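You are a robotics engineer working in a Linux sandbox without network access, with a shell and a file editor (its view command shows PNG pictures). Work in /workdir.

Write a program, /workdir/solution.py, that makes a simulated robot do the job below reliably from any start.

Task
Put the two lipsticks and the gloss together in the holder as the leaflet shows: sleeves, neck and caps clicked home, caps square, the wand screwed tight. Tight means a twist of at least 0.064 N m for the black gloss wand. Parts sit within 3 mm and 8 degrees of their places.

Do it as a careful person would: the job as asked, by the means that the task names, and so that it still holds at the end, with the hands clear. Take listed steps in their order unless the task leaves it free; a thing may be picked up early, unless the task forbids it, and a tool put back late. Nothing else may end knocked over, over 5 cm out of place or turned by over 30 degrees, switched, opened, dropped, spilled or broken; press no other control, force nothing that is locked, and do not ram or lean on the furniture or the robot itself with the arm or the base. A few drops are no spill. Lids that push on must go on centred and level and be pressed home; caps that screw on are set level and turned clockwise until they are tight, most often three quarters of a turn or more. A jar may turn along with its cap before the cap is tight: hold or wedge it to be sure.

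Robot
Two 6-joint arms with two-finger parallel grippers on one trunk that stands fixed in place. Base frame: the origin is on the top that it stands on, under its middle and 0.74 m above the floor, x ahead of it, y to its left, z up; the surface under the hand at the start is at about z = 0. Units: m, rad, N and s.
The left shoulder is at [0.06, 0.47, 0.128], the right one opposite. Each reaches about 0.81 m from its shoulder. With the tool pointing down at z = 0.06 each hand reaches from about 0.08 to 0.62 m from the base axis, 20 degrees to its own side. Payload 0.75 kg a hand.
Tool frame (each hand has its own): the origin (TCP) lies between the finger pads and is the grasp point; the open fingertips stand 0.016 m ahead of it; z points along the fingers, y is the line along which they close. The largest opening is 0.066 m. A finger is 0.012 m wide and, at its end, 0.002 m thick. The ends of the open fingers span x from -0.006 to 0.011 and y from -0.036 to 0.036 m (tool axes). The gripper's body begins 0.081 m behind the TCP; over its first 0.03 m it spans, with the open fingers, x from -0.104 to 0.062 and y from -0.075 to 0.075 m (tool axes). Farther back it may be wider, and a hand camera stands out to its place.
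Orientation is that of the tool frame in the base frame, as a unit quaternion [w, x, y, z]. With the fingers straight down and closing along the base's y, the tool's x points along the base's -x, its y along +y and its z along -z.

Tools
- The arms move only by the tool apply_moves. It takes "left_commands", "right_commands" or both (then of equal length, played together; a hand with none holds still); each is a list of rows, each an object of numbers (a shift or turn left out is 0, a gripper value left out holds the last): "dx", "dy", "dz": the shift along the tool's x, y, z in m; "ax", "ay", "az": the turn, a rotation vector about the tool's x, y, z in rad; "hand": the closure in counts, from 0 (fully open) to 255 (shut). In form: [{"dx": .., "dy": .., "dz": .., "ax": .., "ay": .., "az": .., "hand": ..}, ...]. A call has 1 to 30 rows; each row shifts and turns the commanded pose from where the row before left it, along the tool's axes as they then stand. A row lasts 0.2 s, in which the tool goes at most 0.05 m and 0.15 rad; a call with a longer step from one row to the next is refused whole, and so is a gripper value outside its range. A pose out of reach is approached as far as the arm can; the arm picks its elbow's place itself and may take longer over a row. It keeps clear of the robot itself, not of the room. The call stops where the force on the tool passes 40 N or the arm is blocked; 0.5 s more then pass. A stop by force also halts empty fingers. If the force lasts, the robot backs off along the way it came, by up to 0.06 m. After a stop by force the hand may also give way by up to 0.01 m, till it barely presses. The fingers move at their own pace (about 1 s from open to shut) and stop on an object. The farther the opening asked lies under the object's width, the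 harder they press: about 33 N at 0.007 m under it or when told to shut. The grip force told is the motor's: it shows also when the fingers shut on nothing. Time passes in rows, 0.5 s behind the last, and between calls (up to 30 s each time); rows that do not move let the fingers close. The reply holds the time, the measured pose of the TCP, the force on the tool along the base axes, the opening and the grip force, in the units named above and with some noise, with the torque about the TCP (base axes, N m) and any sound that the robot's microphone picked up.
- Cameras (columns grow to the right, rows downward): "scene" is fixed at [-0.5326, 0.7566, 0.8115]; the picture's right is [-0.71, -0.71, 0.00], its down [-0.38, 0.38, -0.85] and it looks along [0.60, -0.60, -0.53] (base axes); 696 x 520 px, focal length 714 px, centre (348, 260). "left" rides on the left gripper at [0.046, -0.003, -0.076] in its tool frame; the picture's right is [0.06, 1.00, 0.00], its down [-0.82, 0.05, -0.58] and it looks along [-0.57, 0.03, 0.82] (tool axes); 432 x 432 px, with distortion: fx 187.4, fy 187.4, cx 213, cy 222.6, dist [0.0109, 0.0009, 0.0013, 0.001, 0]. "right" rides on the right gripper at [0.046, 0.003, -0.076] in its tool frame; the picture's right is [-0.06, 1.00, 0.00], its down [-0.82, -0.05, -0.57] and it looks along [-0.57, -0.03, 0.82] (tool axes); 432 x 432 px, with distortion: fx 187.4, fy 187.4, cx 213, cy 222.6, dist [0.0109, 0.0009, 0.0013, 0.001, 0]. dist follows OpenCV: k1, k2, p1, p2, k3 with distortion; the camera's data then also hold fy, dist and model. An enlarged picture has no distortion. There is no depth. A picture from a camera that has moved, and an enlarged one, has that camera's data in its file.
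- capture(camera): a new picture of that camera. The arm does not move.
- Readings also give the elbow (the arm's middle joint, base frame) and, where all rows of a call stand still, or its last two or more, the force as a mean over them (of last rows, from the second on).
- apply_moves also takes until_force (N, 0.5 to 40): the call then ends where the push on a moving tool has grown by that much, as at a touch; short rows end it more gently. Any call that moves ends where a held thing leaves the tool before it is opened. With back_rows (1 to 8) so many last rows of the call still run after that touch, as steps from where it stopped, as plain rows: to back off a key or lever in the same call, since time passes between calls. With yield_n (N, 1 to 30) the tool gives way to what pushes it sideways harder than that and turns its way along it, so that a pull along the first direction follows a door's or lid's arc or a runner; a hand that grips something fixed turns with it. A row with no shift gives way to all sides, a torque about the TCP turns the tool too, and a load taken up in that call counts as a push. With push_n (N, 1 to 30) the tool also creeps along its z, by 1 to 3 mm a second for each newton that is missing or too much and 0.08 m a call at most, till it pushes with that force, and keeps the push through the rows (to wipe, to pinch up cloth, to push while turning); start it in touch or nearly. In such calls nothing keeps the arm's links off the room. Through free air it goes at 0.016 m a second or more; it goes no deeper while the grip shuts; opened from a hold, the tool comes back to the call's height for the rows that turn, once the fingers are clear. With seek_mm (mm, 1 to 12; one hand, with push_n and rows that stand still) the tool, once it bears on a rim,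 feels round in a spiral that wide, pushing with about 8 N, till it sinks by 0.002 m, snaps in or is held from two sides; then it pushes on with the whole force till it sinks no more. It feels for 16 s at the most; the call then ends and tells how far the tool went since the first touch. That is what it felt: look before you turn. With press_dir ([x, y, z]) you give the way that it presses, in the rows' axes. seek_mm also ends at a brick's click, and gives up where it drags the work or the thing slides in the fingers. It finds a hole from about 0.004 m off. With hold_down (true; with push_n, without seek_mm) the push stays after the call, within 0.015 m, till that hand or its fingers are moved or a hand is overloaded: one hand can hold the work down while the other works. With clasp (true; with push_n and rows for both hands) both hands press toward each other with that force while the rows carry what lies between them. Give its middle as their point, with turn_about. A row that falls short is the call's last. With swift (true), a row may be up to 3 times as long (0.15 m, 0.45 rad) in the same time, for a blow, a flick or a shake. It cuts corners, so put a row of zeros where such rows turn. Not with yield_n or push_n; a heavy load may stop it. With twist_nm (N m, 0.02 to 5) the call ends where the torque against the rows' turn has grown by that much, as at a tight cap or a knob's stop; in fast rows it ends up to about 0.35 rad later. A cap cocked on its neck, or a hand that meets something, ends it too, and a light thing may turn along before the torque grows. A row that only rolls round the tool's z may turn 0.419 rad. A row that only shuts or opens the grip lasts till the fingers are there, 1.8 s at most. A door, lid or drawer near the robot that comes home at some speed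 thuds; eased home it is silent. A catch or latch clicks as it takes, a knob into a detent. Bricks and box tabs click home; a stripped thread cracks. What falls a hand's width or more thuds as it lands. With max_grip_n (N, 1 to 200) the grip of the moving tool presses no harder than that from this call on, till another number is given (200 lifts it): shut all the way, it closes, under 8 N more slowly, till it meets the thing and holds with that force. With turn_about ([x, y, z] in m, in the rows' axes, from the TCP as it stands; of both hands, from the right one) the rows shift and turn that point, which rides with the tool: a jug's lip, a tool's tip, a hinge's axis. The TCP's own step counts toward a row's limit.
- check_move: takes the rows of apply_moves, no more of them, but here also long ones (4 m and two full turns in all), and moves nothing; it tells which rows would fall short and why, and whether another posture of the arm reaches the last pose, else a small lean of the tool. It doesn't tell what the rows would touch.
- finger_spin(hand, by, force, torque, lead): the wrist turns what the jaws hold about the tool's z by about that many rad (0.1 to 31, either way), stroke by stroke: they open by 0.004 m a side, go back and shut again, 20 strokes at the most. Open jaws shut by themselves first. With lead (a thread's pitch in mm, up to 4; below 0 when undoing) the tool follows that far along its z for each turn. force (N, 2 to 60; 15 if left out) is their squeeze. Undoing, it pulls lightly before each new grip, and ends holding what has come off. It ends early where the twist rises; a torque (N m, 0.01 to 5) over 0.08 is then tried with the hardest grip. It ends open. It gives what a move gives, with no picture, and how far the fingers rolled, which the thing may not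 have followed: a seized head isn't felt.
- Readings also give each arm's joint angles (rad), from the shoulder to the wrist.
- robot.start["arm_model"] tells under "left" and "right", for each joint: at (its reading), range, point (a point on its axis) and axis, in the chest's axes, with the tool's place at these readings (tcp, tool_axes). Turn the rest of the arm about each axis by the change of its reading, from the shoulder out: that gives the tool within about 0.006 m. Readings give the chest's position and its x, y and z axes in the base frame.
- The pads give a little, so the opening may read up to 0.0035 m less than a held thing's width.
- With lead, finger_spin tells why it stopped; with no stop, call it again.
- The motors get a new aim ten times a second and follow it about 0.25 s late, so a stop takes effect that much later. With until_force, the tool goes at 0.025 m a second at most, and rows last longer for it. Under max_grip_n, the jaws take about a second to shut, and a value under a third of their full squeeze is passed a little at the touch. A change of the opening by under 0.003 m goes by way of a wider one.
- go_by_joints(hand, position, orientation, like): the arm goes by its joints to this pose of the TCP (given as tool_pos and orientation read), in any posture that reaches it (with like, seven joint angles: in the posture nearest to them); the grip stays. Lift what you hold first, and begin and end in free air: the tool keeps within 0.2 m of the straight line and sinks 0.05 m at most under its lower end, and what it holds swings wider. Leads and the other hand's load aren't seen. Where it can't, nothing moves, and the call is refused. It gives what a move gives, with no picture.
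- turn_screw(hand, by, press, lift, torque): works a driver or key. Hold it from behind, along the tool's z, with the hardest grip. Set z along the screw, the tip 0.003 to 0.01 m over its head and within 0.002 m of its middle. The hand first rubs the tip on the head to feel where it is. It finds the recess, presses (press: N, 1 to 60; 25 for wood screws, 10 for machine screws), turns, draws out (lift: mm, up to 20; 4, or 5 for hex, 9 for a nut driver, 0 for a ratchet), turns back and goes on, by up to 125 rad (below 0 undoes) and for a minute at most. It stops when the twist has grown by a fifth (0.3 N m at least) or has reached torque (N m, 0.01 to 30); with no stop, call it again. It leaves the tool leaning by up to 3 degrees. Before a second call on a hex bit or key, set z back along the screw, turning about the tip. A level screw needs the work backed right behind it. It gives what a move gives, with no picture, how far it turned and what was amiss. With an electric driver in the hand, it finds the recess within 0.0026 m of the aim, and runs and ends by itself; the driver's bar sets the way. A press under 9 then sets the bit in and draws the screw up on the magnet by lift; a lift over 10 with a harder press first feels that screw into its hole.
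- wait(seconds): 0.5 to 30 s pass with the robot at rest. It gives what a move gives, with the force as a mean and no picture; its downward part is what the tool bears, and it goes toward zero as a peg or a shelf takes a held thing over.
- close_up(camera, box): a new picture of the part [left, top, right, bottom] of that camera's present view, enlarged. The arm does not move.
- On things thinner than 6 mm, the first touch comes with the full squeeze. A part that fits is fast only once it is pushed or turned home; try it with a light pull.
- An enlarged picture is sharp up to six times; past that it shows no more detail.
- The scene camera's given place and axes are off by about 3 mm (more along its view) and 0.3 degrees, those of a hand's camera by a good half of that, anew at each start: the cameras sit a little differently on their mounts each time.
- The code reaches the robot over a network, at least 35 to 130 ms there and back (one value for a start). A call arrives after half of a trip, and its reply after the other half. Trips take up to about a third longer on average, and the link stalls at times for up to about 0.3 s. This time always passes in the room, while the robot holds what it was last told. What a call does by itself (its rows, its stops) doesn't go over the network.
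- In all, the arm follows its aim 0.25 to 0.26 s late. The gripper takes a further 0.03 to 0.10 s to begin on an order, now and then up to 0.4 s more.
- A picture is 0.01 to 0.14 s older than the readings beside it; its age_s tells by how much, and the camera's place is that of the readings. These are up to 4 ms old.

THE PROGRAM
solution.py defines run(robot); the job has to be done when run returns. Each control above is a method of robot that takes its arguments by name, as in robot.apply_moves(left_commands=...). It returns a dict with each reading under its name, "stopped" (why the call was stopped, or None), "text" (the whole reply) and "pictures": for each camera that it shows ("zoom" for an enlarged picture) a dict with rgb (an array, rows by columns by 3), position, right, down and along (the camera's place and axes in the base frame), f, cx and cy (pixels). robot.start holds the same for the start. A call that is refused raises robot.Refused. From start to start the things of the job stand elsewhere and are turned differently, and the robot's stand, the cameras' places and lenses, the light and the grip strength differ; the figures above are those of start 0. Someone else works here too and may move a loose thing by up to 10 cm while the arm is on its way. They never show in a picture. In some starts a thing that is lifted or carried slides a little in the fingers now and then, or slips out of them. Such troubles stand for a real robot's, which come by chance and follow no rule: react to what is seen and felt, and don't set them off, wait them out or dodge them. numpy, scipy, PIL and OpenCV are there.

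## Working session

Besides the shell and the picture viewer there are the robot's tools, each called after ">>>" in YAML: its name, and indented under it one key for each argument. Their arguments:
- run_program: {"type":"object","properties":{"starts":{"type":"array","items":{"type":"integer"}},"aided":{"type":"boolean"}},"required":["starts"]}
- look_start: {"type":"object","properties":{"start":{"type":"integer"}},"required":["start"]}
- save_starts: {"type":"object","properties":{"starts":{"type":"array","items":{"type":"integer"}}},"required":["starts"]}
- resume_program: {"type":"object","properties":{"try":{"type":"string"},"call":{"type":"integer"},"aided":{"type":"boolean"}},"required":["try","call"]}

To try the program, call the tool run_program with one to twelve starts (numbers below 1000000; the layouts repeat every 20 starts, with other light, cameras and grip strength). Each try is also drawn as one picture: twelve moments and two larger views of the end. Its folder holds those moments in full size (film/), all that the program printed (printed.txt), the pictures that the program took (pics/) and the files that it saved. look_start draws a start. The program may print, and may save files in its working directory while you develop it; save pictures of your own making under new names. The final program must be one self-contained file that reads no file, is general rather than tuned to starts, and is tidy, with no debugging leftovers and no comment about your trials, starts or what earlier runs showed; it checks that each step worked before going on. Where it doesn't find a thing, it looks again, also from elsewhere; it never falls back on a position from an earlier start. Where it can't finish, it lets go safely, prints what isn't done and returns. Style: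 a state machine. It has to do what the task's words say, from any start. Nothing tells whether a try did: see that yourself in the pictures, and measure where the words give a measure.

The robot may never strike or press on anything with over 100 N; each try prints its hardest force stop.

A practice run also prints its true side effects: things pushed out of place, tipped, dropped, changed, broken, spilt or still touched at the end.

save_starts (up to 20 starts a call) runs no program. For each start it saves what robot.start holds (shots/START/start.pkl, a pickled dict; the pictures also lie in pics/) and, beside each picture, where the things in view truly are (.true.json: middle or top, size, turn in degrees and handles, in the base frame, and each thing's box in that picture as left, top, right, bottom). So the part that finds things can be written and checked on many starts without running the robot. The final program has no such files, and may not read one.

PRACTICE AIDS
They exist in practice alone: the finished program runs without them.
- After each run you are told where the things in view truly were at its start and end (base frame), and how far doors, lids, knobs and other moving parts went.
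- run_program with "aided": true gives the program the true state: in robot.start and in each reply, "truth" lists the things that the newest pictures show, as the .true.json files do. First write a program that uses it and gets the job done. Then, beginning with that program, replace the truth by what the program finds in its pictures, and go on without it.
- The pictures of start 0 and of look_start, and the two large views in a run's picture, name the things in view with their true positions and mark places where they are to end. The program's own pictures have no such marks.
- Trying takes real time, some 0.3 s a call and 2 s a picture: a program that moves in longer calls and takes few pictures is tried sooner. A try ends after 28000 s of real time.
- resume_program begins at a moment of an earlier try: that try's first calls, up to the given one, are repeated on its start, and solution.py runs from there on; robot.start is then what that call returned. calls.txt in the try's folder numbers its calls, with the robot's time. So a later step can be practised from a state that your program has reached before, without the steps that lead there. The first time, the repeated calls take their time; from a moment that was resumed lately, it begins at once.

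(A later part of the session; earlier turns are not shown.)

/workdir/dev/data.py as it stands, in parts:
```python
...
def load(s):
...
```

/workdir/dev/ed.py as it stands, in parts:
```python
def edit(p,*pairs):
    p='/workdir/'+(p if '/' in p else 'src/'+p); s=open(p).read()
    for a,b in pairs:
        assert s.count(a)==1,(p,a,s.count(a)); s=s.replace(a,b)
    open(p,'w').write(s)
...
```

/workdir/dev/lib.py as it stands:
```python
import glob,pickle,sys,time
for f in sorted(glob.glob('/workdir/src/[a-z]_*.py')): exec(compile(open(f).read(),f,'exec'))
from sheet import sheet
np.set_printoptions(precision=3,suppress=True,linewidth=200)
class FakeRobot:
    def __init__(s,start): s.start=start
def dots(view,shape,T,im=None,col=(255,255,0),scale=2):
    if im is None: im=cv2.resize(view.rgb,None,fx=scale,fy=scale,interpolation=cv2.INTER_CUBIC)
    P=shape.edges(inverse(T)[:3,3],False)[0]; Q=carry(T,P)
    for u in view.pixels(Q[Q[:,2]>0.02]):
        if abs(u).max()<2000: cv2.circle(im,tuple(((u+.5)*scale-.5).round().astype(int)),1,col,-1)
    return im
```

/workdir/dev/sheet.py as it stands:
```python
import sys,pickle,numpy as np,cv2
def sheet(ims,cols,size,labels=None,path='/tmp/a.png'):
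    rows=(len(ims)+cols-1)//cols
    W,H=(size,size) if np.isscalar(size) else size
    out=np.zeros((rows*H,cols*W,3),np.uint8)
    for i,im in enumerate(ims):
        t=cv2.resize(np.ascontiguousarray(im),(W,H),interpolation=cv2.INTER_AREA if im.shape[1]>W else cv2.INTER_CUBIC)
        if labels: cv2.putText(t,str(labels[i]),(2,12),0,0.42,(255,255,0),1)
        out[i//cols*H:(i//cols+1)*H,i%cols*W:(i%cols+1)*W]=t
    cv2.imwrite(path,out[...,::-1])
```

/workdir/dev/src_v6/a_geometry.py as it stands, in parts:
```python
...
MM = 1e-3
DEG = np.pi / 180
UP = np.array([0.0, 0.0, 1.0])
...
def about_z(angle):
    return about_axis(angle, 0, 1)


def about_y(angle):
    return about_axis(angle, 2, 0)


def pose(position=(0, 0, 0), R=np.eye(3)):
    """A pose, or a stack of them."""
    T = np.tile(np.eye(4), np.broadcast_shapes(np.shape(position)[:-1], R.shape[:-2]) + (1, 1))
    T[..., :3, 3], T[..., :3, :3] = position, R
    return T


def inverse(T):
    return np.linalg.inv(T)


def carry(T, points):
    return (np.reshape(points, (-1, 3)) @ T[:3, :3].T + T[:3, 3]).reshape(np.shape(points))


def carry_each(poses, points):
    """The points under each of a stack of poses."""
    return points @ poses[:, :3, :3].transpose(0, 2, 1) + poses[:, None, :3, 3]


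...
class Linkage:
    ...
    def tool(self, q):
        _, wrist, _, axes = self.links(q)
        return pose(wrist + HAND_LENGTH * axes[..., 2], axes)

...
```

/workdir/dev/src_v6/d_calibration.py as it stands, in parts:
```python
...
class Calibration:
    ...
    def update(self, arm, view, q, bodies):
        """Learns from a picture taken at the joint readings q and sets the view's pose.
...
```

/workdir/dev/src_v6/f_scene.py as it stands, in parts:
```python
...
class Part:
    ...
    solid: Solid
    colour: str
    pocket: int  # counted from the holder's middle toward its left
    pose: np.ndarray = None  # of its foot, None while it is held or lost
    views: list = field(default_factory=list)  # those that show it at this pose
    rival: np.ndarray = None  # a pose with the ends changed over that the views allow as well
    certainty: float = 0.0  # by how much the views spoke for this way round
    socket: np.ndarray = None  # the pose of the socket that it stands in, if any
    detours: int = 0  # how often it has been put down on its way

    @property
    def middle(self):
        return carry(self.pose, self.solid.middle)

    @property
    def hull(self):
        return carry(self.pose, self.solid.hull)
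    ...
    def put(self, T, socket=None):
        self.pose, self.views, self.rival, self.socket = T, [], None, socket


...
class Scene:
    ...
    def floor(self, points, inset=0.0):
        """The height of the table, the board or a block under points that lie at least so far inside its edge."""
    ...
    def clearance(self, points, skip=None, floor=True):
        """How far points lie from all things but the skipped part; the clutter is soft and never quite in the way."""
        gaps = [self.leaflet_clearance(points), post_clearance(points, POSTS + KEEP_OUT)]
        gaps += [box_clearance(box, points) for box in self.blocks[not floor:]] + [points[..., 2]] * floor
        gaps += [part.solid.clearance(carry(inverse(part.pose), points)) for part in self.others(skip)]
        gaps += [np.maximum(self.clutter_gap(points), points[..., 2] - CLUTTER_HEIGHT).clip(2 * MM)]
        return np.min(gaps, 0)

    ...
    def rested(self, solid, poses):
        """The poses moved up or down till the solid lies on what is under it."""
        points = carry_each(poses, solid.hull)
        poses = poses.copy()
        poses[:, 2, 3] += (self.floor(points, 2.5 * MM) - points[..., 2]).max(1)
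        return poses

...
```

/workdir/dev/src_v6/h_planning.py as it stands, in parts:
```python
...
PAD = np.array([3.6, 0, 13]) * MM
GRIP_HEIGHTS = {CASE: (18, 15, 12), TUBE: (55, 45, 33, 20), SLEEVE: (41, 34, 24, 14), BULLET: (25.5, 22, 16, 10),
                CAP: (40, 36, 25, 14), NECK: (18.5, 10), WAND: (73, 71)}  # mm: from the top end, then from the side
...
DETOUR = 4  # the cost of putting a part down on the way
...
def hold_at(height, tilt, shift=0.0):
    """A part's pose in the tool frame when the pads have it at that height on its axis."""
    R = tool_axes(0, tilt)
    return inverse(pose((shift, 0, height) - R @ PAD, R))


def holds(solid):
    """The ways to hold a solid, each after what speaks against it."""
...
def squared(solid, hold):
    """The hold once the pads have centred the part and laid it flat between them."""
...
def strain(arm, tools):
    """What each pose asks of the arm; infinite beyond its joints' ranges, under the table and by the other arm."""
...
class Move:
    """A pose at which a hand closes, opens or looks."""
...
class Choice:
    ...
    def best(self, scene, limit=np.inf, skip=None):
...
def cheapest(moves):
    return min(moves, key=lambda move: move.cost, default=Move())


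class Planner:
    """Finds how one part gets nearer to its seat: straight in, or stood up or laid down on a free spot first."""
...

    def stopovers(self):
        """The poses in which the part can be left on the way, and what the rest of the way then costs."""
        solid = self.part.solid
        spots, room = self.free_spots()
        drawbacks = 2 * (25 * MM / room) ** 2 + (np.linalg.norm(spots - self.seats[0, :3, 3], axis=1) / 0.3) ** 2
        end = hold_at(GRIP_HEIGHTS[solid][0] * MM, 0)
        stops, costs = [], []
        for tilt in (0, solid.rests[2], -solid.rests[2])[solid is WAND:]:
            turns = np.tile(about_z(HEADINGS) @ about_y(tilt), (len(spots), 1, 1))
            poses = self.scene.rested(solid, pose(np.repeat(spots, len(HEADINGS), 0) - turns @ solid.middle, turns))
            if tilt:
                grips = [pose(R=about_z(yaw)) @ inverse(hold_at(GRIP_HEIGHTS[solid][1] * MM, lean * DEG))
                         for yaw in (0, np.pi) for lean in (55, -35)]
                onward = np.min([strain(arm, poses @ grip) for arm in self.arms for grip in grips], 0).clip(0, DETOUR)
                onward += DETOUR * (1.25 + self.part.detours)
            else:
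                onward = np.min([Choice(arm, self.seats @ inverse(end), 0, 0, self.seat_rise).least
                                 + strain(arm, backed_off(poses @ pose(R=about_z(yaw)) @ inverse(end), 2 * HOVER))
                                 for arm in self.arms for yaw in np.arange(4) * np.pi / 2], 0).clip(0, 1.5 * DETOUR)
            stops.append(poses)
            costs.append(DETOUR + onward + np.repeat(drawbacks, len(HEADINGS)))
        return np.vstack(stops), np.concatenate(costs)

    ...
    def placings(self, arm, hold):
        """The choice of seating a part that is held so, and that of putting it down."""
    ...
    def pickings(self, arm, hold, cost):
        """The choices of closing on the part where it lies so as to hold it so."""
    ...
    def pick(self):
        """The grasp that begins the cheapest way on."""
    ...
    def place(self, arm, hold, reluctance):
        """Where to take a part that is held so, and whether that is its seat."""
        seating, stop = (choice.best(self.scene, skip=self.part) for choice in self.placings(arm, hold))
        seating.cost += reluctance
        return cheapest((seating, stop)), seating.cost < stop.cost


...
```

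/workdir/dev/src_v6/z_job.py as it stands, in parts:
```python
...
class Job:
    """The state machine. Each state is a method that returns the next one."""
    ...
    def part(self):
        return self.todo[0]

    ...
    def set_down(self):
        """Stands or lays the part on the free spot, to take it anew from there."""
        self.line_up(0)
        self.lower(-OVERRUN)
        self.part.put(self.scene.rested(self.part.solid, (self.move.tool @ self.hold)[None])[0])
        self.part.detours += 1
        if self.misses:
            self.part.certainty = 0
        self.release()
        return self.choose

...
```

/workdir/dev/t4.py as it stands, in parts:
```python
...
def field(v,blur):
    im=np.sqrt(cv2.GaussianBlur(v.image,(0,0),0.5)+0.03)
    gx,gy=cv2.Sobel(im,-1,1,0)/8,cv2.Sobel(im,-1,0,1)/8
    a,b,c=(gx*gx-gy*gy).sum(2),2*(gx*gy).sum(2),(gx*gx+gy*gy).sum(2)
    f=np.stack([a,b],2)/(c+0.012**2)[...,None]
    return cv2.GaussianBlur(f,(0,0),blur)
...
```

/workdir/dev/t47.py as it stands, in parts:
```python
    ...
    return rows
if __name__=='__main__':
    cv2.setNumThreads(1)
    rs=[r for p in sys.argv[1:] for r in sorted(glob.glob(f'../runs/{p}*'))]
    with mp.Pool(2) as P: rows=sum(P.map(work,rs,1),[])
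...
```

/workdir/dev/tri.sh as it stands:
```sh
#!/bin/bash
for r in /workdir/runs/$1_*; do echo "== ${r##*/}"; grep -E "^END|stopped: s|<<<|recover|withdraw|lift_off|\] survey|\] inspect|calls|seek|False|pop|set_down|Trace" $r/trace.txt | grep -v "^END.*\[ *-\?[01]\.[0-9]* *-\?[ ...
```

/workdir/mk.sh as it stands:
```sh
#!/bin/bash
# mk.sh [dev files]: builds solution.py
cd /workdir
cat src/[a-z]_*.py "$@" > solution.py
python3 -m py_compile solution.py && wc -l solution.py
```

```bash
cd /workdir/dev; cat > thawed.py <<'E'
from lib import *
class R0:
    def __init__(s,start): s.start=start; s.Refused=Exception; s.truth={}
def job_at(run,call,state=None):
    C=pickle.load(open(f'/workdir/runs/{run}/calls.pkl','rb')); S=pickle.load(open(f'/workdir/runs/{run}/snaps.pkl','rb'))
    S=[s for s in S if s['call']==call and (state is None or s['state']==state)][-1]
    job=Job(R0(C['start']))
    cal = job.calibration; cal.x, cal.covariance, cal.greens = S["x"], S["P"], S["greens"]; job.scene.leaflet, job.scene.clutter = S["leaflet"], (S["clutter"][0], S["clutter"][1].astype(float))
    for p in job.scene.parts: p.pose, p.rival, p.socket, p.certainty = (*S["parts"][p.name], 0)[:4]
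    job.todo = [p for p in job.scene.parts if p.name in S["todo"]]; arms = {a.name: a for a in job.arms}
    for a in job.arms: a.q, a.aim, a.trim, a.opening, a.failures = S["arms"][a.name]
    job.arm = arms[S["arm"]]; job.move = Move(S["move"][0], arms.get(S["move"][1]), *S["move"][2:]); job.sounds[:] = S["sounds"]; vars(job).update(S["plain"])
    return job
def descr(m):
    if m is None or m.arm is None: return "NO MOVE"
    R = m.tool[:3, :3]; hd = np.arctan2(-R[0, 1], R[1, 1]); tilt = np.arcsin(np.clip(R[:, 2] @ about_z(hd)[:, 0], -1, 1))
    return f"{m.arm.name} c{m.cost:.1f} pad {carry(m.tool, PAD) / MM} hd {hd / DEG:.0f} tilt {tilt / DEG:.0f} roll {np.arcsin(R[2, 1]) / DEG:.0f} op {m.opening / MM:.0f}"
E
cat > t50.py <<'E'
from thawed import *
np.set_printoptions(precision=1)
job=job_at(sys.argv[1],int(sys.argv[2]),'choose'); part=job.part; part.detours=int(sys.argv[3])
print(part.pose, part.middle)
P=Planner(job.scene,job.arms,part)
n=len(P.stops)//3
print('stop costs',[P.stop_costs[k*n:(k+1)*n].min() for k in range(3)])
for arm in job.arms:
  for cost,hold in holds(part.solid):
    pk=[c for c in P.pickings(arm,hold,cost) if np.isfinite(c.least)]
    lean=np.arctan2(hold[0,2],-hold[2,2])/DEG
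    if not pk: continue
    m=cheapest(c.best(job.scene) for c in pk)
    pl=P.placings(arm,hold); o=cheapest(c.best(job.scene,skip=part) for c in pl)
    tl=np.arccos((o.tool@hold)[2,2])/DEG if o.arm else -1
    print(arm.name,'cost %.1f lean %.0f h %.1f'%(cost,lean,carry(inverse(hold),PAD)[2]/MM),'| least %.1f'%min(c.least for c in pk),descr(m),'|',descr(o),'tilt %.0f'%tl)
E
python3 t50.py 050_start515 433 2 | cut -c1-220
```

```text
[[-0.2 -0.3  0.9  0.2]
 [-0.3  0.9  0.2 -0.1]
 [-0.9 -0.2 -0.3  0. ]
 [ 0.   0.   0.   1. ]] [ 0.2 -0.1  0. ]
stop costs [np.float64(4.411373063878161), np.float64(17.682688862977656), np.float64(17.682688862977656)]
right cost 0.2 lean -55 h 10.0 | least 0.4 NO MOVE | right c5.1 pad [198.5 -70.3  18. ] hd -45 tilt 55 roll 0 op 26 tilt 0
right cost 1.0 lean -55 h 10.0 | least 1.2 NO MOVE | right c5.1 pad [196.8 -68.5  18. ] hd -45 tilt 55 roll 0 op 26 tilt 0
right cost 0.2 lean -65 h 10.0 | least 0.3 NO MOVE | right c6.4 pad [ 309.8 -259.7   18. ] hd 150 tilt 65 roll 0 op 26 tilt nan
right cost 1.0 lean -65 h 10.0 | least 1.1 NO MOVE | right c6.4 pad [ 312. -261.   18.] hd 150 tilt 65 roll 0 op 26 tilt nan
right cost 0.2 lean -75 h 10.0 | least 0.3 right c2.4 pad [197.9 -70.6  16.2] hd 13 tilt -30 roll 7 op 30 | right c17.8 pad [199.2 -71.3  16.4] hd 120 tilt -30 roll 0 op 26 tilt 105
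right cost 1.0 lean -75 h 10.0 | least 1.1 right c2.3 pad [198.6 -70.8  18.6] hd 13 tilt -30 roll 7 op 30 | right c17.8 pad [198.9 -70.8  18.8] hd 120 tilt -30 roll 0 op 26 tilt 105
right cost 0.2 lean -90 h 10.0 | least 0.3 right c2.4 pad [197.5 -70.6  15.1] hd 13 tilt -15 roll 7 op 24 | right c17.8 pad [199.4 -71.6  15.3] hd 120 tilt -15 roll 0 op 26 tilt 105
right cost 1.0 lean -90 h 10.0 | least 1.1 right c1.1 pad [198.2 -70.7  17.5] hd 13 tilt -15 roll 7 op 30 | right c17.8 pad [199.1 -71.   17.7] hd 120 tilt -15 roll 0 op 26 tilt 105
right cost 0.2 lean -105 h 10.0 | least 0.3 right c0.3 pad [197.9 -70.8  16.2] hd 16 tilt -0 roll -3 op 30 | right c17.7 pad [197.9 -70.8  16.4] hd 15 tilt 0 roll 0 op 26 tilt 105
right cost 1.0 lean -105 h 10.0 | least 1.1 right c1.1 pad [198.5 -70.5  18.6] hd 16 tilt -0 roll -3 op 30 | right c17.7 pad [198.5 -70.6  18.8] hd 15 tilt 0 roll 0 op 26 tilt 105
right cost 0.2 lean -115 h 10.0 | least 0.3 right c0.3 pad [198.1 -70.7  16.8] hd 16 tilt 10 roll -3 op 30 | right c17.8 pad [198.  -70.7  17. ] hd 15 tilt 10 roll 0 op 26 tilt 105
right cost 1.0 lean -115 h 10.0 | least 1.1 right c1.1 pad [198.6 -70.4  19.3] hd 16 tilt 10 roll -3 op 30 | right c17.8 pad [198.7 -70.5  19.5] hd 15 tilt 10 roll 0 op 26 tilt 105
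right cost 0.2 lean -125 h 10.0 | least 0.4 right c0.4 pad [198.2 -70.7  17.3] hd 16 tilt 20 roll -3 op 30 | right c17.9 pad [198.2 -70.7  17.5] hd 15 tilt 20 roll 0 op 26 tilt 105
right cost 1.0 lean -125 h 10.0 | least 1.2 right c1.2 pad [198.8 -70.4  19.7] hd 16 tilt 20 roll -3 op 30 | right c17.9 pad [198.8 -70.5  19.9] hd 15 tilt 20 roll 0 op 26 tilt 105
right cost 0.2 lean -135 h 10.0 | least 0.6 right c0.6 pad [198.2 -70.6  17.6] hd 16 tilt 30 roll -3 op 30 | right c18.1 pad [198.2 -70.7  17.8] hd 15 tilt 30 roll 0 op 26 tilt 105
right cost 1.0 lean -135 h 10.0 | least 1.4 right c1.4 pad [198.8 -70.3  20. ] hd 16 tilt 30 roll -3 op 30 | right c18.1 pad [198.9 -70.5  20.3] hd 15 tilt 30 roll 0 op 26 tilt 105
right cost 0.2 lean -145 h 10.0 | least 0.9 right c0.9 pad [198.3 -70.6  17.8] hd 16 tilt 40 roll -3 op 30 | right c18.3 pad [198.3 -70.4  18. ] hd -15 tilt 40 roll 0 op 26 tilt 105
right cost 1.0 lean -145 h 10.0 | least 1.7 right c1.7 pad [198.9 -70.3  20.2] hd 16 tilt 40 roll -3 op 30 | right c18.3 pad [198.9 -70.5  20.4] hd -15 tilt 40 roll 0 op 26 tilt 105
right cost 0.2 lean 45 h 10.0 | least 1.0 NO MOVE | right c4.7 pad [198.4 -69.9  18. ] hd 120 tilt -45 roll 0 op 26 tilt 0
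right cost 1.0 lean 45 h 10.0 | least 1.8 NO MOVE | right c4.7 pad [197.2 -67.8  18. ] hd 120 tilt -45 roll 0 op 26 tilt 0
right cost 0.2 lean 55 h 10.0 | least 0.7 NO MOVE | right c18.2 pad [199.2 -71.   17.5] hd -45 tilt 50 roll 0 op 26 tilt 105
right cost 1.0 lean 55 h 10.0 | least 1.5 NO MOVE | right c18.2 pad [198.8 -70.5  19.9] hd -45 tilt 50 roll 0 op 26 tilt 105
right cost 0.2 lean 65 h 10.0 | least 0.6 NO MOVE | right c18.1 pad [199.2 -71.2  17. ] hd -60 tilt 40 roll 0 op 26 tilt 105
right cost 1.0 lean 65 h 10.0 | least 1.4 NO MOVE | right c18.1 pad [198.8 -70.6  19.5] hd -60 tilt 40 roll 0 op 26 tilt 105
right cost 0.2 lean 75 h 10.0 | least 0.5 NO MOVE | right c17.9 pad [197.6 150.4  16.4] hd 75 tilt 30 roll 0 op 26 tilt 105
right cost 1.0 lean 75 h 10.0 | least 1.3 NO MOVE | right c17.9 pad [197.4 149.8  18.8] hd 75 tilt 30 roll 0 op 26 tilt 105
right cost 0.2 lean 90 h 10.0 | least 0.5 right c0.8 pad [197.6 -70.9  15.1] hd -164 tilt 15 roll 3 op 30 | right c17.9 pad [ 399.9 -110.1   15.3] hd -45 tilt 15 roll 0 op 26 tilt 105
right cost 1.0 lean 90 h 10.0 | least 1.3 right c1.5 pad [198.2 -70.7  17.5] hd -167 tilt 15 roll -7 op 30 | right c17.9 pad [ 399.4 -109.7   17.7] hd -45 tilt 15 roll 0 op 26 tilt 105
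right cost 0.2 lean 105 h 10.0 | least 0.4 right c0.4 pad [197.9 -70.8  16.2] hd -164 tilt 0 roll 3 op 30 | right c17.9 pad [ 399.7 -109.9   16.4] hd -45 tilt 0 roll 0 op 26 tilt 105
right cost 1.0 lean 105 h 10.0 | least 1.2 right c1.2 pad [198.5 -70.5  18.6] hd -164 tilt 0 roll 3 op 30 | right c17.9 pad [ 399.2 -109.4   18.8] hd -45 tilt 0 roll 0 op 26 tilt 105
right cost 0.2 lean 115 h 10.0 | least 0.4 right c0.4 pad [198.1 -70.7  16.8] hd -164 tilt -10 roll 3 op 30 | right c17.9 pad [ 399.6 -109.8   17. ] hd -45 tilt -10 roll 0 op 26 tilt 105
right cost 1.0 lean 115 h 10.0 | least 1.2 right c1.2 pad [198.6 -70.4  19.3] hd -164 tilt -10 roll 3 op 30 | right c17.9 pad [ 399.1 -109.3   19.5] hd -45 tilt -10 roll 0 op 26 tilt 105
right cost 0.2 lean 125 h 10.0 | least 0.5 right c0.5 pad [198.2 -70.7  17.3] hd -164 tilt -20 roll 3 op 30 | right c17.9 pad [198.2 -70.7  17.5] hd -165 tilt -20 roll 0 op 26 tilt 105
right cost 1.0 lean 125 h 10.0 | least 1.3 right c1.3 pad [198.8 -70.4  19.7] hd -164 tilt -20 roll 3 op 30 | right c17.9 pad [198.8 -70.5  19.9] hd -165 tilt -20 roll 0 op 26 tilt 105
right cost 0.2 lean 135 h 10.0 | least 0.6 right c0.6 pad [198.2 -70.6  17.6] hd -164 tilt -30 roll 3 op 30 | right c18.1 pad [198.2 -70.7  17.8] hd -165 tilt -30 roll 0 op 26 tilt 105
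right cost 1.0 lean 135 h 10.0 | least 1.4 right c1.4 pad [198.8 -70.3  20. ] hd -164 tilt -30 roll 3 op 30 | right c18.1 pad [198.9 -70.5  20.3] hd -165 tilt -30 roll 0 op 26 tilt 105
right cost 0.2 lean 145 h 10.0 | least 0.8 right c0.8 pad [198.3 -70.6  17.8] hd -164 tilt -40 roll 3 op 30 | right c18.2 pad [197.9 -10.3  18. ] hd 150 tilt -40 roll 0 op 26 tilt 105
right cost 1.0 lean 145 h 10.0 | least 1.6 right c1.6 pad [198.9 -70.3  20.2] hd -164 tilt -40 roll 3 op 30 | right c18.2 pad [198.5 -10.6  20.4] hd 150 tilt -40 roll 0 op 26 tilt 105
left cost 0.2 lean -55 h 10.0 | least 1.0 NO MOVE | left c5.5 pad [ 399.  -108.9   18. ] hd -90 tilt 55 roll 0 op 26 tilt 0
left cost 1.0 lean -55 h 10.0 | least 1.7 NO MOVE | left c5.5 pad [ 399.  -106.4   18. ] hd -90 tilt 55 roll 0 op 26 tilt 0
left cost 0.2 lean -65 h 10.0 | least 0.6 NO MOVE | left c7.5 pad [198.5 -10.6  18. ] hd -30 tilt 65 roll 0 op 26 tilt nan
left cost 1.0 lean -65 h 10.0 | least 1.4 NO MOVE | left c7.4 pad [196.4  -9.3  18. ] hd -30 tilt 65 roll 0 op 26 tilt nan
left cost 0.2 lean -75 h 10.0 | least 0.5 NO MOVE | left c18.0 pad [197.6 150.4  16.4] hd -105 tilt -30 roll 0 op 26 tilt 105
left cost 1.0 lean -75 h 10.0 | least 1.3 NO MOVE | left c18.0 pad [197.4 149.8  18.8] hd -105 tilt -30 roll 0 op 26 tilt 105
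left cost 0.2 lean -90 h 10.0 | least 0.3 left c2.4 pad [197.6 -70.9  15.1] hd 16 tilt -15 roll -3 op 30 | left c17.9 pad [197.4 150.7  15.3] hd -90 tilt -15 roll 0 op 26 tilt 105
left cost 1.0 lean -90 h 10.0 | least 1.1 left c2.5 pad [198.2 -70.6  17.5] hd 16 tilt -15 roll -3 op 30 | left c17.9 pad [197.4 150.1  17.7] hd -90 tilt -15 roll 0 op 26 tilt 105
left cost 0.2 lean -105 h 10.0 | least 0.3 left c0.3 pad [197.9 -70.8  16.2] hd 16 tilt -0 roll -3 op 30 | left c17.8 pad [197.9 -70.8  16.4] hd 15 tilt 0 roll 0 op 26 tilt 105
left cost 1.0 lean -105 h 10.0 | least 1.1 left c1.1 pad [198.5 -70.5  18.6] hd 16 tilt -0 roll -3 op 30 | left c17.8 pad [198.5 -70.6  18.8] hd 15 tilt 0 roll 0 op 26 tilt 105
left cost 0.2 lean -115 h 10.0 | least 0.4 left c0.4 pad [198.1 -70.7  16.8] hd 16 tilt 10 roll -3 op 30 | left c17.8 pad [198.  -70.7  17. ] hd 15 tilt 10 roll 0 op 26 tilt 105
left cost 1.0 lean -115 h 10.0 | least 1.2 left c1.2 pad [198.6 -70.4  19.3] hd 16 tilt 10 roll -3 op 30 | left c17.8 pad [198.7 -70.5  19.5] hd 15 tilt 10 roll 0 op 26 tilt 105
left cost 0.2 lean -125 h 10.0 | least 0.4 left c0.4 pad [198.2 -70.7  17.3] hd 16 tilt 20 roll -3 op 30 | left c17.9 pad [198.2 -70.7  17.5] hd 15 tilt 20 roll 0 op 26 tilt 105
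left cost 1.0 lean -125 h 10.0 | least 1.2 left c1.2 pad [198.8 -70.4  19.7] hd 16 tilt 20 roll -3 op 30 | left c17.9 pad [198.8 -70.5  19.9] hd 15 tilt 20 roll 0 op 26 tilt 105
left cost 0.2 lean -135 h 10.0 | least 0.5 left c0.5 pad [198.2 -70.6  17.6] hd 16 tilt 30 roll -3 op 30 | left c17.9 pad [ 398.6 -108.8   17.8] hd -45 tilt 30 roll 0 op 26 tilt 105
left cost 1.0 lean -135 h 10.0 | least 1.3 left c1.3 pad [198.8 -70.3  20. ] hd 16 tilt 30 roll -3 op 30 | left c17.9 pad [ 399.1 -109.3   20.3] hd -45 tilt 30 roll 0 op 26 tilt 105
left cost 0.2 lean -145 h 10.0 | least 0.8 left c0.8 pad [198.3 -70.6  17.8] hd 16 tilt 40 roll -3 op 30 | left c18.2 pad [198.3 -70.5  18. ] hd -0 tilt 40 roll 0 op 26 tilt 105
left cost 1.0 lean -145 h 10.0 | least 1.6 left c1.6 pad [198.9 -70.3  20.2] hd 16 tilt 40 roll -3 op 30 | left c18.2 pad [198.9 -70.5  20.4] hd -0 tilt 40 roll 0 op 26 tilt 105
left cost 0.2 lean 45 h 10.0 | least 1.4 NO MOVE | left c5.0 pad [197.8 -10.8  18. ] hd -150 tilt -45 roll 0 op 26 tilt 0
left cost 1.0 lean 45 h 10.0 | least 2.2 NO MOVE | left c5.0 pad [195.7 -12.1  18. ] hd -150 tilt -45 roll 0 op 26 tilt 0
left cost 0.2 lean 55 h 10.0 | least 1.1 NO MOVE | left c18.4 pad [197.7 150.   17.5] hd 60 tilt 50 roll 0 op 26 tilt 105
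left cost 1.0 lean 55 h 10.0 | least 1.9 NO MOVE | left c18.4 pad [197.4 149.5  19.9] hd 60 tilt 50 roll 0 op 26 tilt 105
left cost 0.2 lean 65 h 10.0 | least 0.7 NO MOVE | left c18.2 pad [ 399. -110.   17.] hd -90 tilt 40 roll 0 op 26 tilt 105
left cost 1.0 lean 65 h 10.0 | least 1.5 NO MOVE | left c18.2 pad [ 399.  -109.4   19.5] hd -90 tilt 40 roll 0 op 26 tilt 105
left cost 0.2 lean 75 h 10.0 | least 0.5 NO MOVE | left c17.8 pad [199.2 -71.3  16.4] hd -60 tilt 30 roll 0 op 26 tilt 105
left cost 1.0 lean 75 h 10.0 | least 1.3 NO MOVE | left c17.8 pad [198.9 -70.8  18.8] hd -60 tilt 30 roll 0 op 26 tilt 105
left cost 0.2 lean 90 h 10.0 | least 0.4 left c0.7 pad [197.6 -70.9  15.1] hd -164 tilt 15 roll 3 op 30 | left c17.7 pad [199.4 -71.6  15.3] hd -60 tilt 15 roll 0 op 26 tilt 105
left cost 1.0 lean 90 h 10.0 | least 1.2 left c1.6 pad [198.2 -70.6  17.5] hd -164 tilt 15 roll 3 op 30 | left c17.7 pad [199.1 -71.   17.7] hd -60 tilt 15 roll 0 op 26 tilt 105
left cost 0.2 lean 105 h 10.0 | least 0.3 left c0.3 pad [197.9 -70.8  16.2] hd -164 tilt 0 roll 3 op 30 | left c17.7 pad [199.4 -71.2  16.4] hd -45 tilt 0 roll 0 op 26 tilt 105
left cost 1.0 lean 105 h 10.0 | least 1.1 left c1.1 pad [198.5 -70.5  18.6] hd -164 tilt 0 roll 3 op 30 | left c17.7 pad [199.  -70.7  18.8] hd -45 tilt 0 roll 0 op 26 tilt 105
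left cost 0.2 lean 115 h 10.0 | least 0.3 left c0.3 pad [198.1 -70.7  16.8] hd -164 tilt -10 roll 3 op 30 | left c17.8 pad [198.  -70.7  17. ] hd -165 tilt -10 roll 0 op 26 tilt 105
left cost 1.0 lean 115 h 10.0 | least 1.1 left c1.1 pad [198.6 -70.4  19.3] hd -164 tilt -10 roll 3 op 30 | left c17.8 pad [198.7 -70.5  19.5] hd -165 tilt -10 roll 0 op 26 tilt 105
left cost 0.2 lean 125 h 10.0 | least 0.4 left c0.4 pad [198.2 -70.7  17.3] hd -164 tilt -20 roll 3 op 30 | left c17.9 pad [198.2 -70.7  17.5] hd -165 tilt -20 roll 0 op 26 tilt 105
left cost 1.0 lean 125 h 10.0 | least 1.2 left c1.2 pad [198.8 -70.4  19.7] hd -164 tilt -20 roll 3 op 30 | left c17.9 pad [198.8 -70.5  19.9] hd -165 tilt -20 roll 0 op 26 tilt 105
left cost 0.2 lean 135 h 10.0 | least 0.5 left c0.5 pad [198.2 -70.6  17.6] hd -164 tilt -30 roll 3 op 30 | left c18.0 pad [198.2 -70.7  17.8] hd -165 tilt -30 roll 0 op 26 tilt 105
left cost 1.0 lean 135 h 10.0 | least 1.3 left c1.3 pad [198.8 -70.3  20. ] hd -164 tilt -30 roll 3 op 30 | left c18.0 pad [198.9 -70.5  20.3] hd -165 tilt -30 roll 0 op 26 tilt 105
left cost 0.2 lean 145 h 10.0 | least 0.7 left c0.7 pad [198.3 -70.6  17.8] hd -164 tilt -40 roll 3 op 30 | left c18.2 pad [197.9 -10.8  18. ] hd -150 tilt -40 roll 0 op 26 tilt 105
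left cost 1.0 lean 145 h 10.0 | least 1.5 left c1.5 pad [198.9 -70.3  20.2] hd -164 tilt -40 roll 3 op 30 | left c18.2 pad [198.5 -10.4  20.4] hd -150 tilt -40 roll 0 op 26 tilt 105/workdir/dev/t50.py:15: RuntimeWarning: invalid value encountered in arccos
  tl=np.arccos((o.tool@hold)[2,2])/DEG if o.arm else -1
```

```bash
cd /workdir/dev; python3 - <<'E'
from ed import *
edit('h_planning.py',
('''                grips = [pose(R=about_z(yaw)) @ inverse(hold_at(GRIP_HEIGHTS[solid][1] * MM, lean * DEG))
                         for yaw in (0, np.pi) for lean in (55, -35)]
                onward = np.min([strain(arm, poses @ grip) for arm in self.arms for grip in grips], 0).clip(0, DETOUR)
                onward += DETOUR * (1.25 + self.part.detours)
''','''                onward = np.min([self.regrasp_costs(poses @ pose(R=about_z(yaw)) @ inverse(hold_at(side, lean * DEG)))
                                 for yaw in (0, np.pi) for lean in (55, -35)], 0).clip(0, DETOUR)
                onward += DETOUR * (1.25 + sum(1 + (poses[:, :3, 2] @ T[:3, 2] > 0.8) for T in self.part.detours))
'''),
('''        end = hold_at(GRIP_HEIGHTS[solid][0] * MM, 0)
''','''        end, side = hold_at(GRIP_HEIGHTS[solid][0] * MM, 0), GRIP_HEIGHTS[solid][1] * MM
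'''),
('''    def stopovers(self):
''','''    def regrasp_costs(self, tools):
        """A rough cost of slanting grasps: the strain of the better arm, and the want of room round the gripper."""
        body = carry_each(tools, np.outer((-80, -110, -140), UP) * MM)
        room = self.scene.clearance(body, self.part, floor=False).min(1)
        return np.min([strain(arm, tools) for arm in self.arms], 0) + 2 * DETOUR * np.clip(1 - room / (75 * MM), 0, 1)

    def stopovers(self):
'''))
edit('f_scene.py',('''    detours: int = 0  # how often it has been put down on its way''','''    detours: list = field(default_factory=list)  # the poses in which it has been put down on its way'''))
edit('z_job.py',('''        self.part.detours += 1
''','''        self.part.detours.append(self.part.pose)
'''))
E
cat > t51.py <<'E'
# planner loops from random lying poses
from thawed import *
import multiprocessing as mp
np.set_printoptions(precision=1)
def chain(job,part):
    out=[]
    for k in range(6):
        m=Planner(job.scene,job.arms,part).pick()
        if not m.arm: out.append('NOPICK'); break
        hold=squared(part.solid,inverse(m.tool)@part.pose); part.put(None)
        p,seating=Planner(job.scene,job.arms,part).place(m.arm,hold,0)
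        if not p.arm: out.append('NOPLACE'); break
        if seating: out.append('seat%.0f+%.0f'%(m.cost,p.cost)); break
        part.put(job.scene.rested(part.solid,(p.tool@hold)[None])[0]); part.detours.append(part.pose)
        out.append(('up' if part.pose[2,2]>0.9 else 'lie')+'%.0f+%.0f'%(m.cost,p.cost))
    return out
def work(a):
    run,seed,names=a; rnd=np.random.default_rng(seed)
    S=[s for s in pickle.load(open(f'/workdir/runs/{run}/snaps.pkl','rb')) if s['state']=='choose' and s['todo'] and s['todo'][0].split()[-1] in names]
    s=S[rnd.integers(len(S))]; job=job_at(run,s['call'],'choose'); part=job.part; part.put(None)
    while True:
        R=about_z(rnd.uniform(0,7))@about_y(rnd.choice([part.solid.rests[2]]*4+[np.pi]*(not part.solid.slant)))
        c=carry(job.calibration.board,(rnd.uniform(-.2,.16),rnd.uniform(-.35,.33),0))
        T=job.scene.rested(part.solid,pose(c-R@part.solid.middle,R)[None])[0]; H=carry(T,part.solid.hull)
        if np.ptp(job.scene.floor(H))==0 and H[:,2].min()<0.01 and job.scene.clearance(H,part,floor=False).min()>12*MM: break
    part.put(T); t=time.process_time(); out=chain(job,part)
    return f"{run[-8:]} {seed} {part.name} {(c/MM)[:2]} axis {T[:3,2]}",out,time.process_time()-t
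if __name__=='__main__':
    names=sys.argv[1].split(','); n=int(sys.argv[2])
    runs=[r.split('/')[-1] for p in ('049','050','045') for r in sorted(glob.glob(f'../runs/{p}*'))]
    with mp.Pool(2) as P: res=P.map(work,[(runs[k%len(runs)],k,names) for k in range(n)],1)
    print(Counter(tuple(re.sub(r'[\d+]','',x) for x in o) for _,o,_ in res).most_common(), np.mean([r[2] for r in res]))
    for d,o,t in res:
        if not o[-1].startswith('seat') or len(o)>3+('-1.]' in d): print(d,o)
E
time python3 t51.py neck 80
```

```text
[(('up', 'seat'), 42), (('lie', 'up', 'seat'), 38)] 1.0140062301625001
real	0m44.579s
user	1m25.721s
sys	0m0.945s
```

```bash
cd /workdir/dev; time python3 t51.py case,tube,sleeve,bullet,cap,wand 360
```

```text
[(('up', 'seat'), 177), (('lie', 'up', 'seat'), 69), (('seat',), 62), (('lie', 'seat'), 51), (('NOPICK',), 1)] 2.129314072663887
start455 123 garnet case [ 433.3 -200.4] axis [-0. -0. -1.] ['NOPICK']
real	6m38.094s
user	13m6.664s
sys	0m1.208s
```

```bash
cd /workdir; ./mk.sh dev/trace.py; dev/tri.sh 050 | grep -v "set_down wiper" | head -70
```

```text
2311 solution.py
== 050_start503
     petal bullet [164.4 154.2   6.6] tilt 90 | true tilt 90 err [5.3 0.2 0.6] <<< margin 16 rival 
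     seek -1 9 s [-0.3  0.  -1.7] 'went: [-0.0017, 0.0034, -0.0119]']
     seek -1 8 s [-0.5 -0.6 -1.2] 'went: [-0.0017, -0.0017, -0.0113]']
[102 t186] inspect gloss tube
[105 t192] inspect gloss tube
[122 t233] set_down gloss tube
     seek -1 3 s [ 0.9  0.8 -0.4] 'went: [-0.0003, -0.0002, -0.0105]']
[198 t333] withdraw silver sleeve
[252 t394] inspect petal bullet
     refind True score 0.58 shift [-1.7  0.3 -1.9] [162.7 154.5   4.7] tilt 90 | true tilt 90 err [ 3.3  0.2 -1.3] <<< agree [0 0 0]
[258 t410] inspect petal bullet
[261 t413] inspect petal bullet
[265 t428] inspect petal bullet
     seek -1 9 s [ 4.7 -2.1 -1.1] 'went: [0.0021, 0.0001, -0.0308]', 'heard: snap']
END gloss wand [-0.1 -0.  -4. ] 0 -34.0
calls 525 cpu 109.706406111
== 050_start506
[218 t304] inspect petal bullet
     refind True score 0.30 shift [2.3 1.  2.5] [ 458.4 -215.    11.3] tilt 105 | true tilt 105 err [1.7 1.2 3.3] <<< agree [ 0  0 30]
END gloss wand [-0.2 -0.  -4. ] 0 -24.0
calls 511 cpu 102.672474653
== 050_start515
[46 t62] inspect garnet case
[50 t100] inspect garnet case
[68 t130] set_down garnet case
[92 t177] set_down garnet case
     seek -1 2 s [ 0.2 -0.7 -1.9] 'went: [-0.0001, 0.0, -0.0102]']
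     held [288.8  -8.2  78.9] tilt 2 | true tilt 0 err [ 1.5  0.8 -3.1] <<<
[241 t355] inspect garnet bullet
[262 t398] set_down garnet bullet
END wiper neck [-89.3  -1.6 -71. ] 105 -43.0
END gloss wand [  90.6 -156.5  -22. ] 0 90.0
calls 666 cpu 124.753640521
== 050_start516
     petal cap [117.2  -3.9  27.6] tilt 0 | true tilt 0 err [0.8 1.7 1.6] <<< yaw err -2 true -11.0 margin 122  
     wiper neck [159.5  45.8  11.1] tilt 105 | true tilt 105 err [1.1 0.4 3.1] <<< margin 82  
     refind False score -0.25 shift [ 0.   0.  -0.1] [ 427.5 -122.5   20. ] tilt 0 | true tilt 0 err [12.  66.1  0. ] <<< yaw err 16 true 14.0 agree [30  0 97]
[50 t99] survey garnet case
     petal cap [117.2  -3.9  27.9] tilt 0 | true tilt 0 err [0.9 1.9 1.9] <<< yaw err -1 true -11.0 margin 121  
     wiper neck [159.4  45.7  11.3] tilt 105 | true tilt 105 err [1.2 0.6 3.3] <<< margin 92  
[270 t389] inspect petal bullet
END wiper neck [-89.3  -0.9 -71. ] 105 -107.0
END gloss wand [  89.6 -157.   -22. ] 0 90.0
calls 641 cpu 155.813440527
== 050_start535
[46 t64] inspect garnet case
[50 t102] inspect garnet case
     held [139.4 -60.   27.4] tilt 89 | true tilt 91 err [-0.1  1.   2.4] <<<
[71 t136] set_down garnet case
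[98 t187] set_down garnet case
     seek -1 7 s [ 0.1 -0.3 -0.2] 'went: [-0.0002, 0.0002, -0.0105]']
[262 t389] inspect garnet bullet
[284 t433] set_down garnet bullet
END wiper neck [-91.3   0.5 -71. ] 105 -44.0
END gloss wand [  90.6 -156.5  -22. ] 0 90.0
calls 747 cpu 129.465483008
== 050_start536
[160 t231] withdraw silver sleeve
[224 t318] inspect petal bullet
END wiper neck [-90.4  -1.9 -71. ] 105 -106.0
END gloss wand [  89.5 -157.1  -22. ] 0 90.0
calls 600 cpu 115.509497564
```

>>> run_program:
  starts: [555,556,540,541,544,545]
  aided: true

```text
start 555: the program ran to its end; ended at 838 s after 609 calls; force stops 0; side effects: none; picture: runs/051_start555/film.png
truly, at the start (base frame, m): garnet lipstick case middle [0.447, -0.055, 0.011], turned 66.0 degrees; garnet lipstick bullet middle [0.358, -0.302, 0.006], turned 180.0 degrees; petal lipstick case middle [0.384, 0.293, 0.012], turned -156.0 degrees; petal lipstick bullet middle [0.403, -0.142, 0.026], turned 96.0 degrees; coral gloss tube middle [0.265, -0.344, 0.033], turned 113.0 degrees; gold twist sleeve middle [0.15, 0.079, 0.024], turned -138.0 degrees; garnet lipstick cap middle [0.196, 0.054, 0.034], turned -129.0 degrees; silver twist sleeve middle [0.445, 0.076, 0.024], turned -78.0 degrees; petal lipstick cap middle [0.136, 0.219, 0.026], turned -92.0 degrees; white wiper neck middle [0.421, -0.357, 0.008], turned 129.0 degrees; black gloss wand middle [0.38, -0.225, 0.06], turned 90.0 degrees; steel lipstick holder middle [0.29, -0.01, 0.019], turned -90.0 degrees; green work board middle [0.3, -0.01, 0.035], turned -90.0 degrees; lip set leaflet middle [0.565, -0.01, 0.133], turned -90.0 degrees; white wash cloth middle [0.255, -0.442, 0.019]
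truly, at the end (base frame, m): garnet lipstick case middle [0.29, 0.048, 0.03], turned 0.0 degrees; petal lipstick case middle [0.29, -0.01, 0.03], turned -90.0 degrees; petal lipstick bullet middle [0.29, -0.01, 0.07], turned 59.0 degrees; coral gloss tube middle [0.29, -0.068, 0.051], turned 88.0 degrees; garnet lipstick cap middle [0.29, 0.048, 0.068], turned -90.0 degrees; silver twist sleeve middle [0.29, -0.01, 0.048], turned 55.0 degrees; petal lipstick cap middle [0.29, -0.01, 0.068], turned 0.0 degrees; black gloss wand middle [0.29, -0.068, 0.078], turned -24.0 degrees; white wash cloth middle [0.255, -0.442, 0.019]
The set is together.

start 556: the program ran to its end; ended at 640 s after 530 calls; force stops 0; side effects: none; picture: runs/051_start556/film.png
truly, at the start (base frame, m): garnet lipstick bullet middle [0.195, -0.243, 0.018], turned 131.0 degrees; petal lipstick case middle [0.428, -0.007, 0.02], turned -37.0 degrees; petal lipstick bullet middle [0.363, -0.345, 0.018], turned 95.0 degrees; coral gloss tube middle [0.316, -0.255, 0.041], turned -143.0 degrees; gold twist sleeve middle [0.492, 0.187, 0.024], turned -76.0 degrees; garnet lipstick cap middle [0.247, -0.123, 0.034], turned -136.0 degrees; silver twist sleeve middle [0.493, 0.047, 0.024], turned -100.0 degrees; petal lipstick cap middle [0.12, -0.007, 0.026], turned 169.0 degrees; white wiper neck middle [0.162, 0.044, 0.008], turned -143.0 degrees; black gloss wand middle [0.43, -0.275, 0.06], turned 90.0 degrees; steel lipstick holder middle [0.34, -0.06, 0.019], turned -90.0 degrees; green work board middle [0.35, -0.06, 0.035], turned -90.0 degrees; white wash cloth middle [0.305, -0.492, 0.019]; lip set leaflet middle [0.615, -0.06, 0.133], turned -90.0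 degrees
truly, at the end (base frame, m): garnet lipstick case middle [0.34, -0.002, 0.03], turned -180.0 degrees; garnet lipstick bullet middle [0.34, -0.002, 0.07], turned 79.0 degrees; petal lipstick case middle [0.34, -0.06, 0.03], turned -90.0 degrees; petal lipstick bullet middle [0.34, -0.059, 0.07], turned 87.0 degrees; coral gloss tube middle [0.34, -0.118, 0.051], turned 178.0 degrees; gold twist sleeve middle [0.34, -0.002, 0.048], turned -31.0 degrees; garnet lipstick cap middle [0.34, -0.002, 0.068], turned 180.0 degrees; silver twist sleeve middle [0.34, -0.06, 0.048], turned -103.0 degrees; petal lipstick cap middle [0.34, -0.06, 0.068], turned 90.0 degrees; white wiper neck middle [0.34, -0.118, 0.087], turned 131.0 degrees; black gloss wand middle [0.34, -0.118, 0.078], turned -34.0 degrees; white wash cloth middle [0.305, -0.492, 0.019]; lilac tray middle [0.44, -0.755, 0.018], turned -90.0 degrees
The set is together.

start 540: the program ran to its end; ended at 736 s after 562 calls; force stops 0; side effects: none; picture: runs/051_start540/film.png
truly, at the start (base frame, m): garnet lipstick case middle [0.395, 0.019, 0.02], turned -33.0 degrees; garnet lipstick bullet middle [0.441, -0.069, 0.006], turned 90.0 degrees; petal lipstick case middle [0.112, 0.07, 0.012], turned 87.0 degrees; petal lipstick bullet middle [0.191, 0.038, 0.026], turned -68.0 degrees; coral gloss tube middle [0.396, -0.298, 0.033], turned -126.0 degrees; gold twist sleeve middle [0.268, 0.229, 0.032], turned 100.0 degrees; garnet lipstick cap middle [0.322, 0.275, 0.026], turned 13.0 degrees; silver twist sleeve middle [0.125, 0.006, 0.024], turned 162.0 degrees; petal lipstick cap middle [0.158, 0.239, 0.026], turned 1.0 degrees; white wiper neck middle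 [0.218, -0.058, 0.019], turned -131.0 degrees; black gloss wand middle [0.38, -0.225, 0.06], turned 90.0 degrees; steel lipstick holder middle [0.29, -0.01, 0.019], turned -90.0 degrees; green work board middle [0.3, -0.01, 0.035], turned -90.0 degrees; lip set leaflet middle [0.559, 0.019, 0.133], turned -90.0 degrees; white wash cloth middle [0.255, -0.442, 0.019]
truly, at the end (base frame, m): garnet lipstick case middle [0.29, 0.048, 0.03], turned 0.0 degrees; garnet lipstick bullet middle [0.29, 0.047, 0.07], turned -116.0 degrees; petal lipstick case middle [0.29, -0.01, 0.03], turned 90.0 degrees; petal lipstick bullet middle [0.29, -0.01, 0.07], turned -121.0 degrees; coral gloss tube middle [0.29, -0.068, 0.051], turned 178.0 degrees; gold twist sleeve middle [0.29, 0.048, 0.048], turned 134.0 degrees; garnet lipstick cap middle [0.29, 0.048, 0.068], turned 90.0 degrees; petal lipstick cap middle [0.29, -0.01, 0.068], turned 90.0 degrees; white wiper neck middle [0.29, -0.068, 0.087], turned 89.0 degrees; black gloss wand middle [0.29, -0.068, 0.078], turned -21.0 degrees; white wash cloth middle [0.255, -0.442, 0.019]; lilac tray middle [0.39, -0.705, 0.018], turned -90.0 degrees; lip set leaflet middle [0.559, 0.019, 0.133], turned -90.0 degrees
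The set is together.

start 541: the program ran to its end; ended at 679 s after 513 calls; force stops 0; side effects: none; picture: runs/051_start541/film.png
truly, at the start (base frame, m): garnet lipstick case middle [0.384, -0.122, 0.02], turned 41.0 degrees; garnet lipstick bullet middle [0.398, 0.02, 0.026], turned 17.0 degrees; petal lipstick case middle [0.367, -0.074, 0.02], turned 85.0 degrees; petal lipstick bullet middle [0.131, -0.061, 0.018], turned 179.0 degrees; coral gloss tube middle [0.131, -0.28, 0.01], turned 12.0 degrees; gold twist sleeve middle [0.242, 0.225, 0.024], turned -130.0 degrees; garnet lipstick cap middle [0.439, 0.064, 0.026], turned 46.0 degrees; silver twist sleeve middle [0.145, -0.123, 0.008], turned -90.0 degrees; petal lipstick cap middle [0.221, 0.018, 0.034], turned -160.0 degrees; white wiper neck middle [0.321, -0.368, 0.011], turned 6.0 degrees; black gloss wand middle [0.38, -0.275, 0.06], turned 90.0 degrees; steel lipstick holder middle [0.29, -0.06, 0.019], turned -90.0 degrees; green work board middle [0.3, -0.06, 0.035], turned -90.0 degrees; lip set leaflet middle [0.565, -0.06, 0.133], turned -90.0 degrees; white wash cloth middle [0.255, -0.492, 0.019]; lilac tray middle [0.39, -0.755, 0.018], turned -90.0 degrees
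truly, at the end (base frame, m): garnet lipstick case middle [0.29, -0.002, 0.03], turned 0.0 degrees; garnet lipstick bullet middle [0.29, -0.002, 0.07], turned 78.0 degrees; petal lipstick case middle [0.29, -0.06, 0.03], turned 0.0 degrees; coral gloss tube middle [0.29, -0.118, 0.051], turned -92.0 degrees; gold twist sleeve middle [0.29, -0.002, 0.048], turned -88.0 degrees; garnet lipstick cap middle [0.29, -0.002, 0.068], turned 180.0 degrees; petal lipstick cap middle [0.29, -0.06, 0.068], turned 90.0 degrees; black gloss wand middle [0.29, -0.118, 0.078], turned -31.0 degrees; white wash cloth middle [0.255, -0.492, 0.019]; lilac tray middle [0.39, -0.755, 0.018], turned -90.0 degrees
The set is together.

start 544: the program ran to its end; ended at 715 s after 559 calls; force stops 0; side effects: none; picture: runs/051_start544/film.png
truly, at the start (base frame, m): garnet lipstick case middle [0.188, -0.183, 0.02], turned -128.0 degrees; garnet lipstick bullet middle [0.322, -0.354, 0.018], turned -170.0 degrees; petal lipstick case middle [0.396, 0.236, 0.011], turned -9.0 degrees; petal lipstick bullet middle [0.371, -0.065, 0.026], turned -130.0 degrees; coral gloss tube middle [0.438, -0.043, 0.033], turned 136.0 degrees; gold twist sleeve middle [0.366, 0.027, 0.032], turned 17.0 degrees; garnet lipstick cap middle [0.036, 0.105, 0.026], turned 106.0 degrees; silver twist sleeve middle [0.148, 0.098, 0.024], turned 22.0 degrees; petal lipstick cap middle [0.356, -0.018, 0.034], turned 156.0 degrees; white wiper neck middle [0.146, 0.025, 0.011], turned -112.0 degrees; black gloss wand middle [0.38, -0.275, 0.06], turned 90.0 degrees; steel lipstick holder middle [0.29, -0.06, 0.019], turned -90.0 degrees; green work board middle [0.3, -0.06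, 0.035], turned -90.0 degrees; lip set leaflet middle [0.566, -0.064, 0.133], turned -90.0 degrees; white wash cloth middle [0.255, -0.492, 0.019]
truly, at the end (base frame, m): garnet lipstick case middle [0.291, -0.002, 0.03], turned 90.0 degrees; petal lipstick case middle [0.291, -0.059, 0.03], turned 180.0 degrees; petal lipstick bullet middle [0.291, -0.059, 0.07], turned -176.0 degrees; coral gloss tube middle [0.29, -0.118, 0.051], turned 88.0 degrees; gold twist sleeve middle [0.291, -0.002, 0.048], turned 61.0 degrees; garnet lipstick cap middle [0.291, -0.002, 0.068], turned -180.0 degrees; petal lipstick cap middle [0.291, -0.059, 0.068], turned 90.0 degrees; black gloss wand middle [0.29, -0.118, 0.078], turned -166.0 degrees; white wash cloth middle [0.255, -0.492, 0.019]; lilac tray middle [0.39, -0.755, 0.018], turned -90.0 degrees
The set is together.

start 545: the program ran to its end; ended at 669 s after 521 calls; force stops 0; side effects: none; picture: runs/051_start545/film.png
truly, at the start (base frame, m): garnet lipstick case middle [0.16, 0.273, 0.012], turned 120.0 degrees; garnet lipstick bullet middle [0.345, -0.025, 0.026], turned -169.0 degrees; petal lipstick case middle [0.48, 0.248, 0.012], turned -12.0 degrees; petal lipstick bullet middle [0.27, -0.218, 0.026], turned -44.0 degrees; coral gloss tube middle [0.414, 0.102, 0.041], turned -47.0 degrees; gold twist sleeve middle [0.139, -0.034, 0.024], turned -171.0 degrees; garnet lipstick cap middle [0.262, 0.299, 0.011], turned 15.0 degrees; silver twist sleeve middle [0.188, 0.103, 0.032], turned -110.0 degrees; petal lipstick cap middle [0.21, 0.034, 0.034], turned -90.0 degrees; white wiper neck middle [0.441, -0.11, 0.011], turned -128.0 degrees; black gloss wand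 middle [0.38, -0.225, 0.06], turned 90.0 degrees; steel lipstick holder middle [0.29, -0.01, 0.019], turned -90.0 degrees; green work board middle [0.3, -0.01, 0.035], turned -90.0 degrees; lip set leaflet middle [0.565, -0.01, 0.133], turned -90.0 degrees
truly, at the end (base frame, m): garnet lipstick case middle [0.29, 0.048, 0.03], turned 180.0 degrees; garnet lipstick bullet middle [0.29, 0.047, 0.07], turned -125.0 degrees; petal lipstick case middle [0.29, -0.01, 0.03], turned 90.0 degrees; coral gloss tube middle [0.29, -0.068, 0.051], turned -92.0 degrees; garnet lipstick cap middle [0.29, 0.048, 0.068], turned -180.0 degrees; petal lipstick cap middle [0.29, -0.01, 0.068], turned 180.0 degrees; white wiper neck middle [0.29, -0.068, 0.087], turned 15.0 degrees; black gloss wand middle [0.29, -0.068, 0.078], turned -14.0 degrees; white wash cloth middle [0.255, -0.442, 0.019]
The set is together.
```

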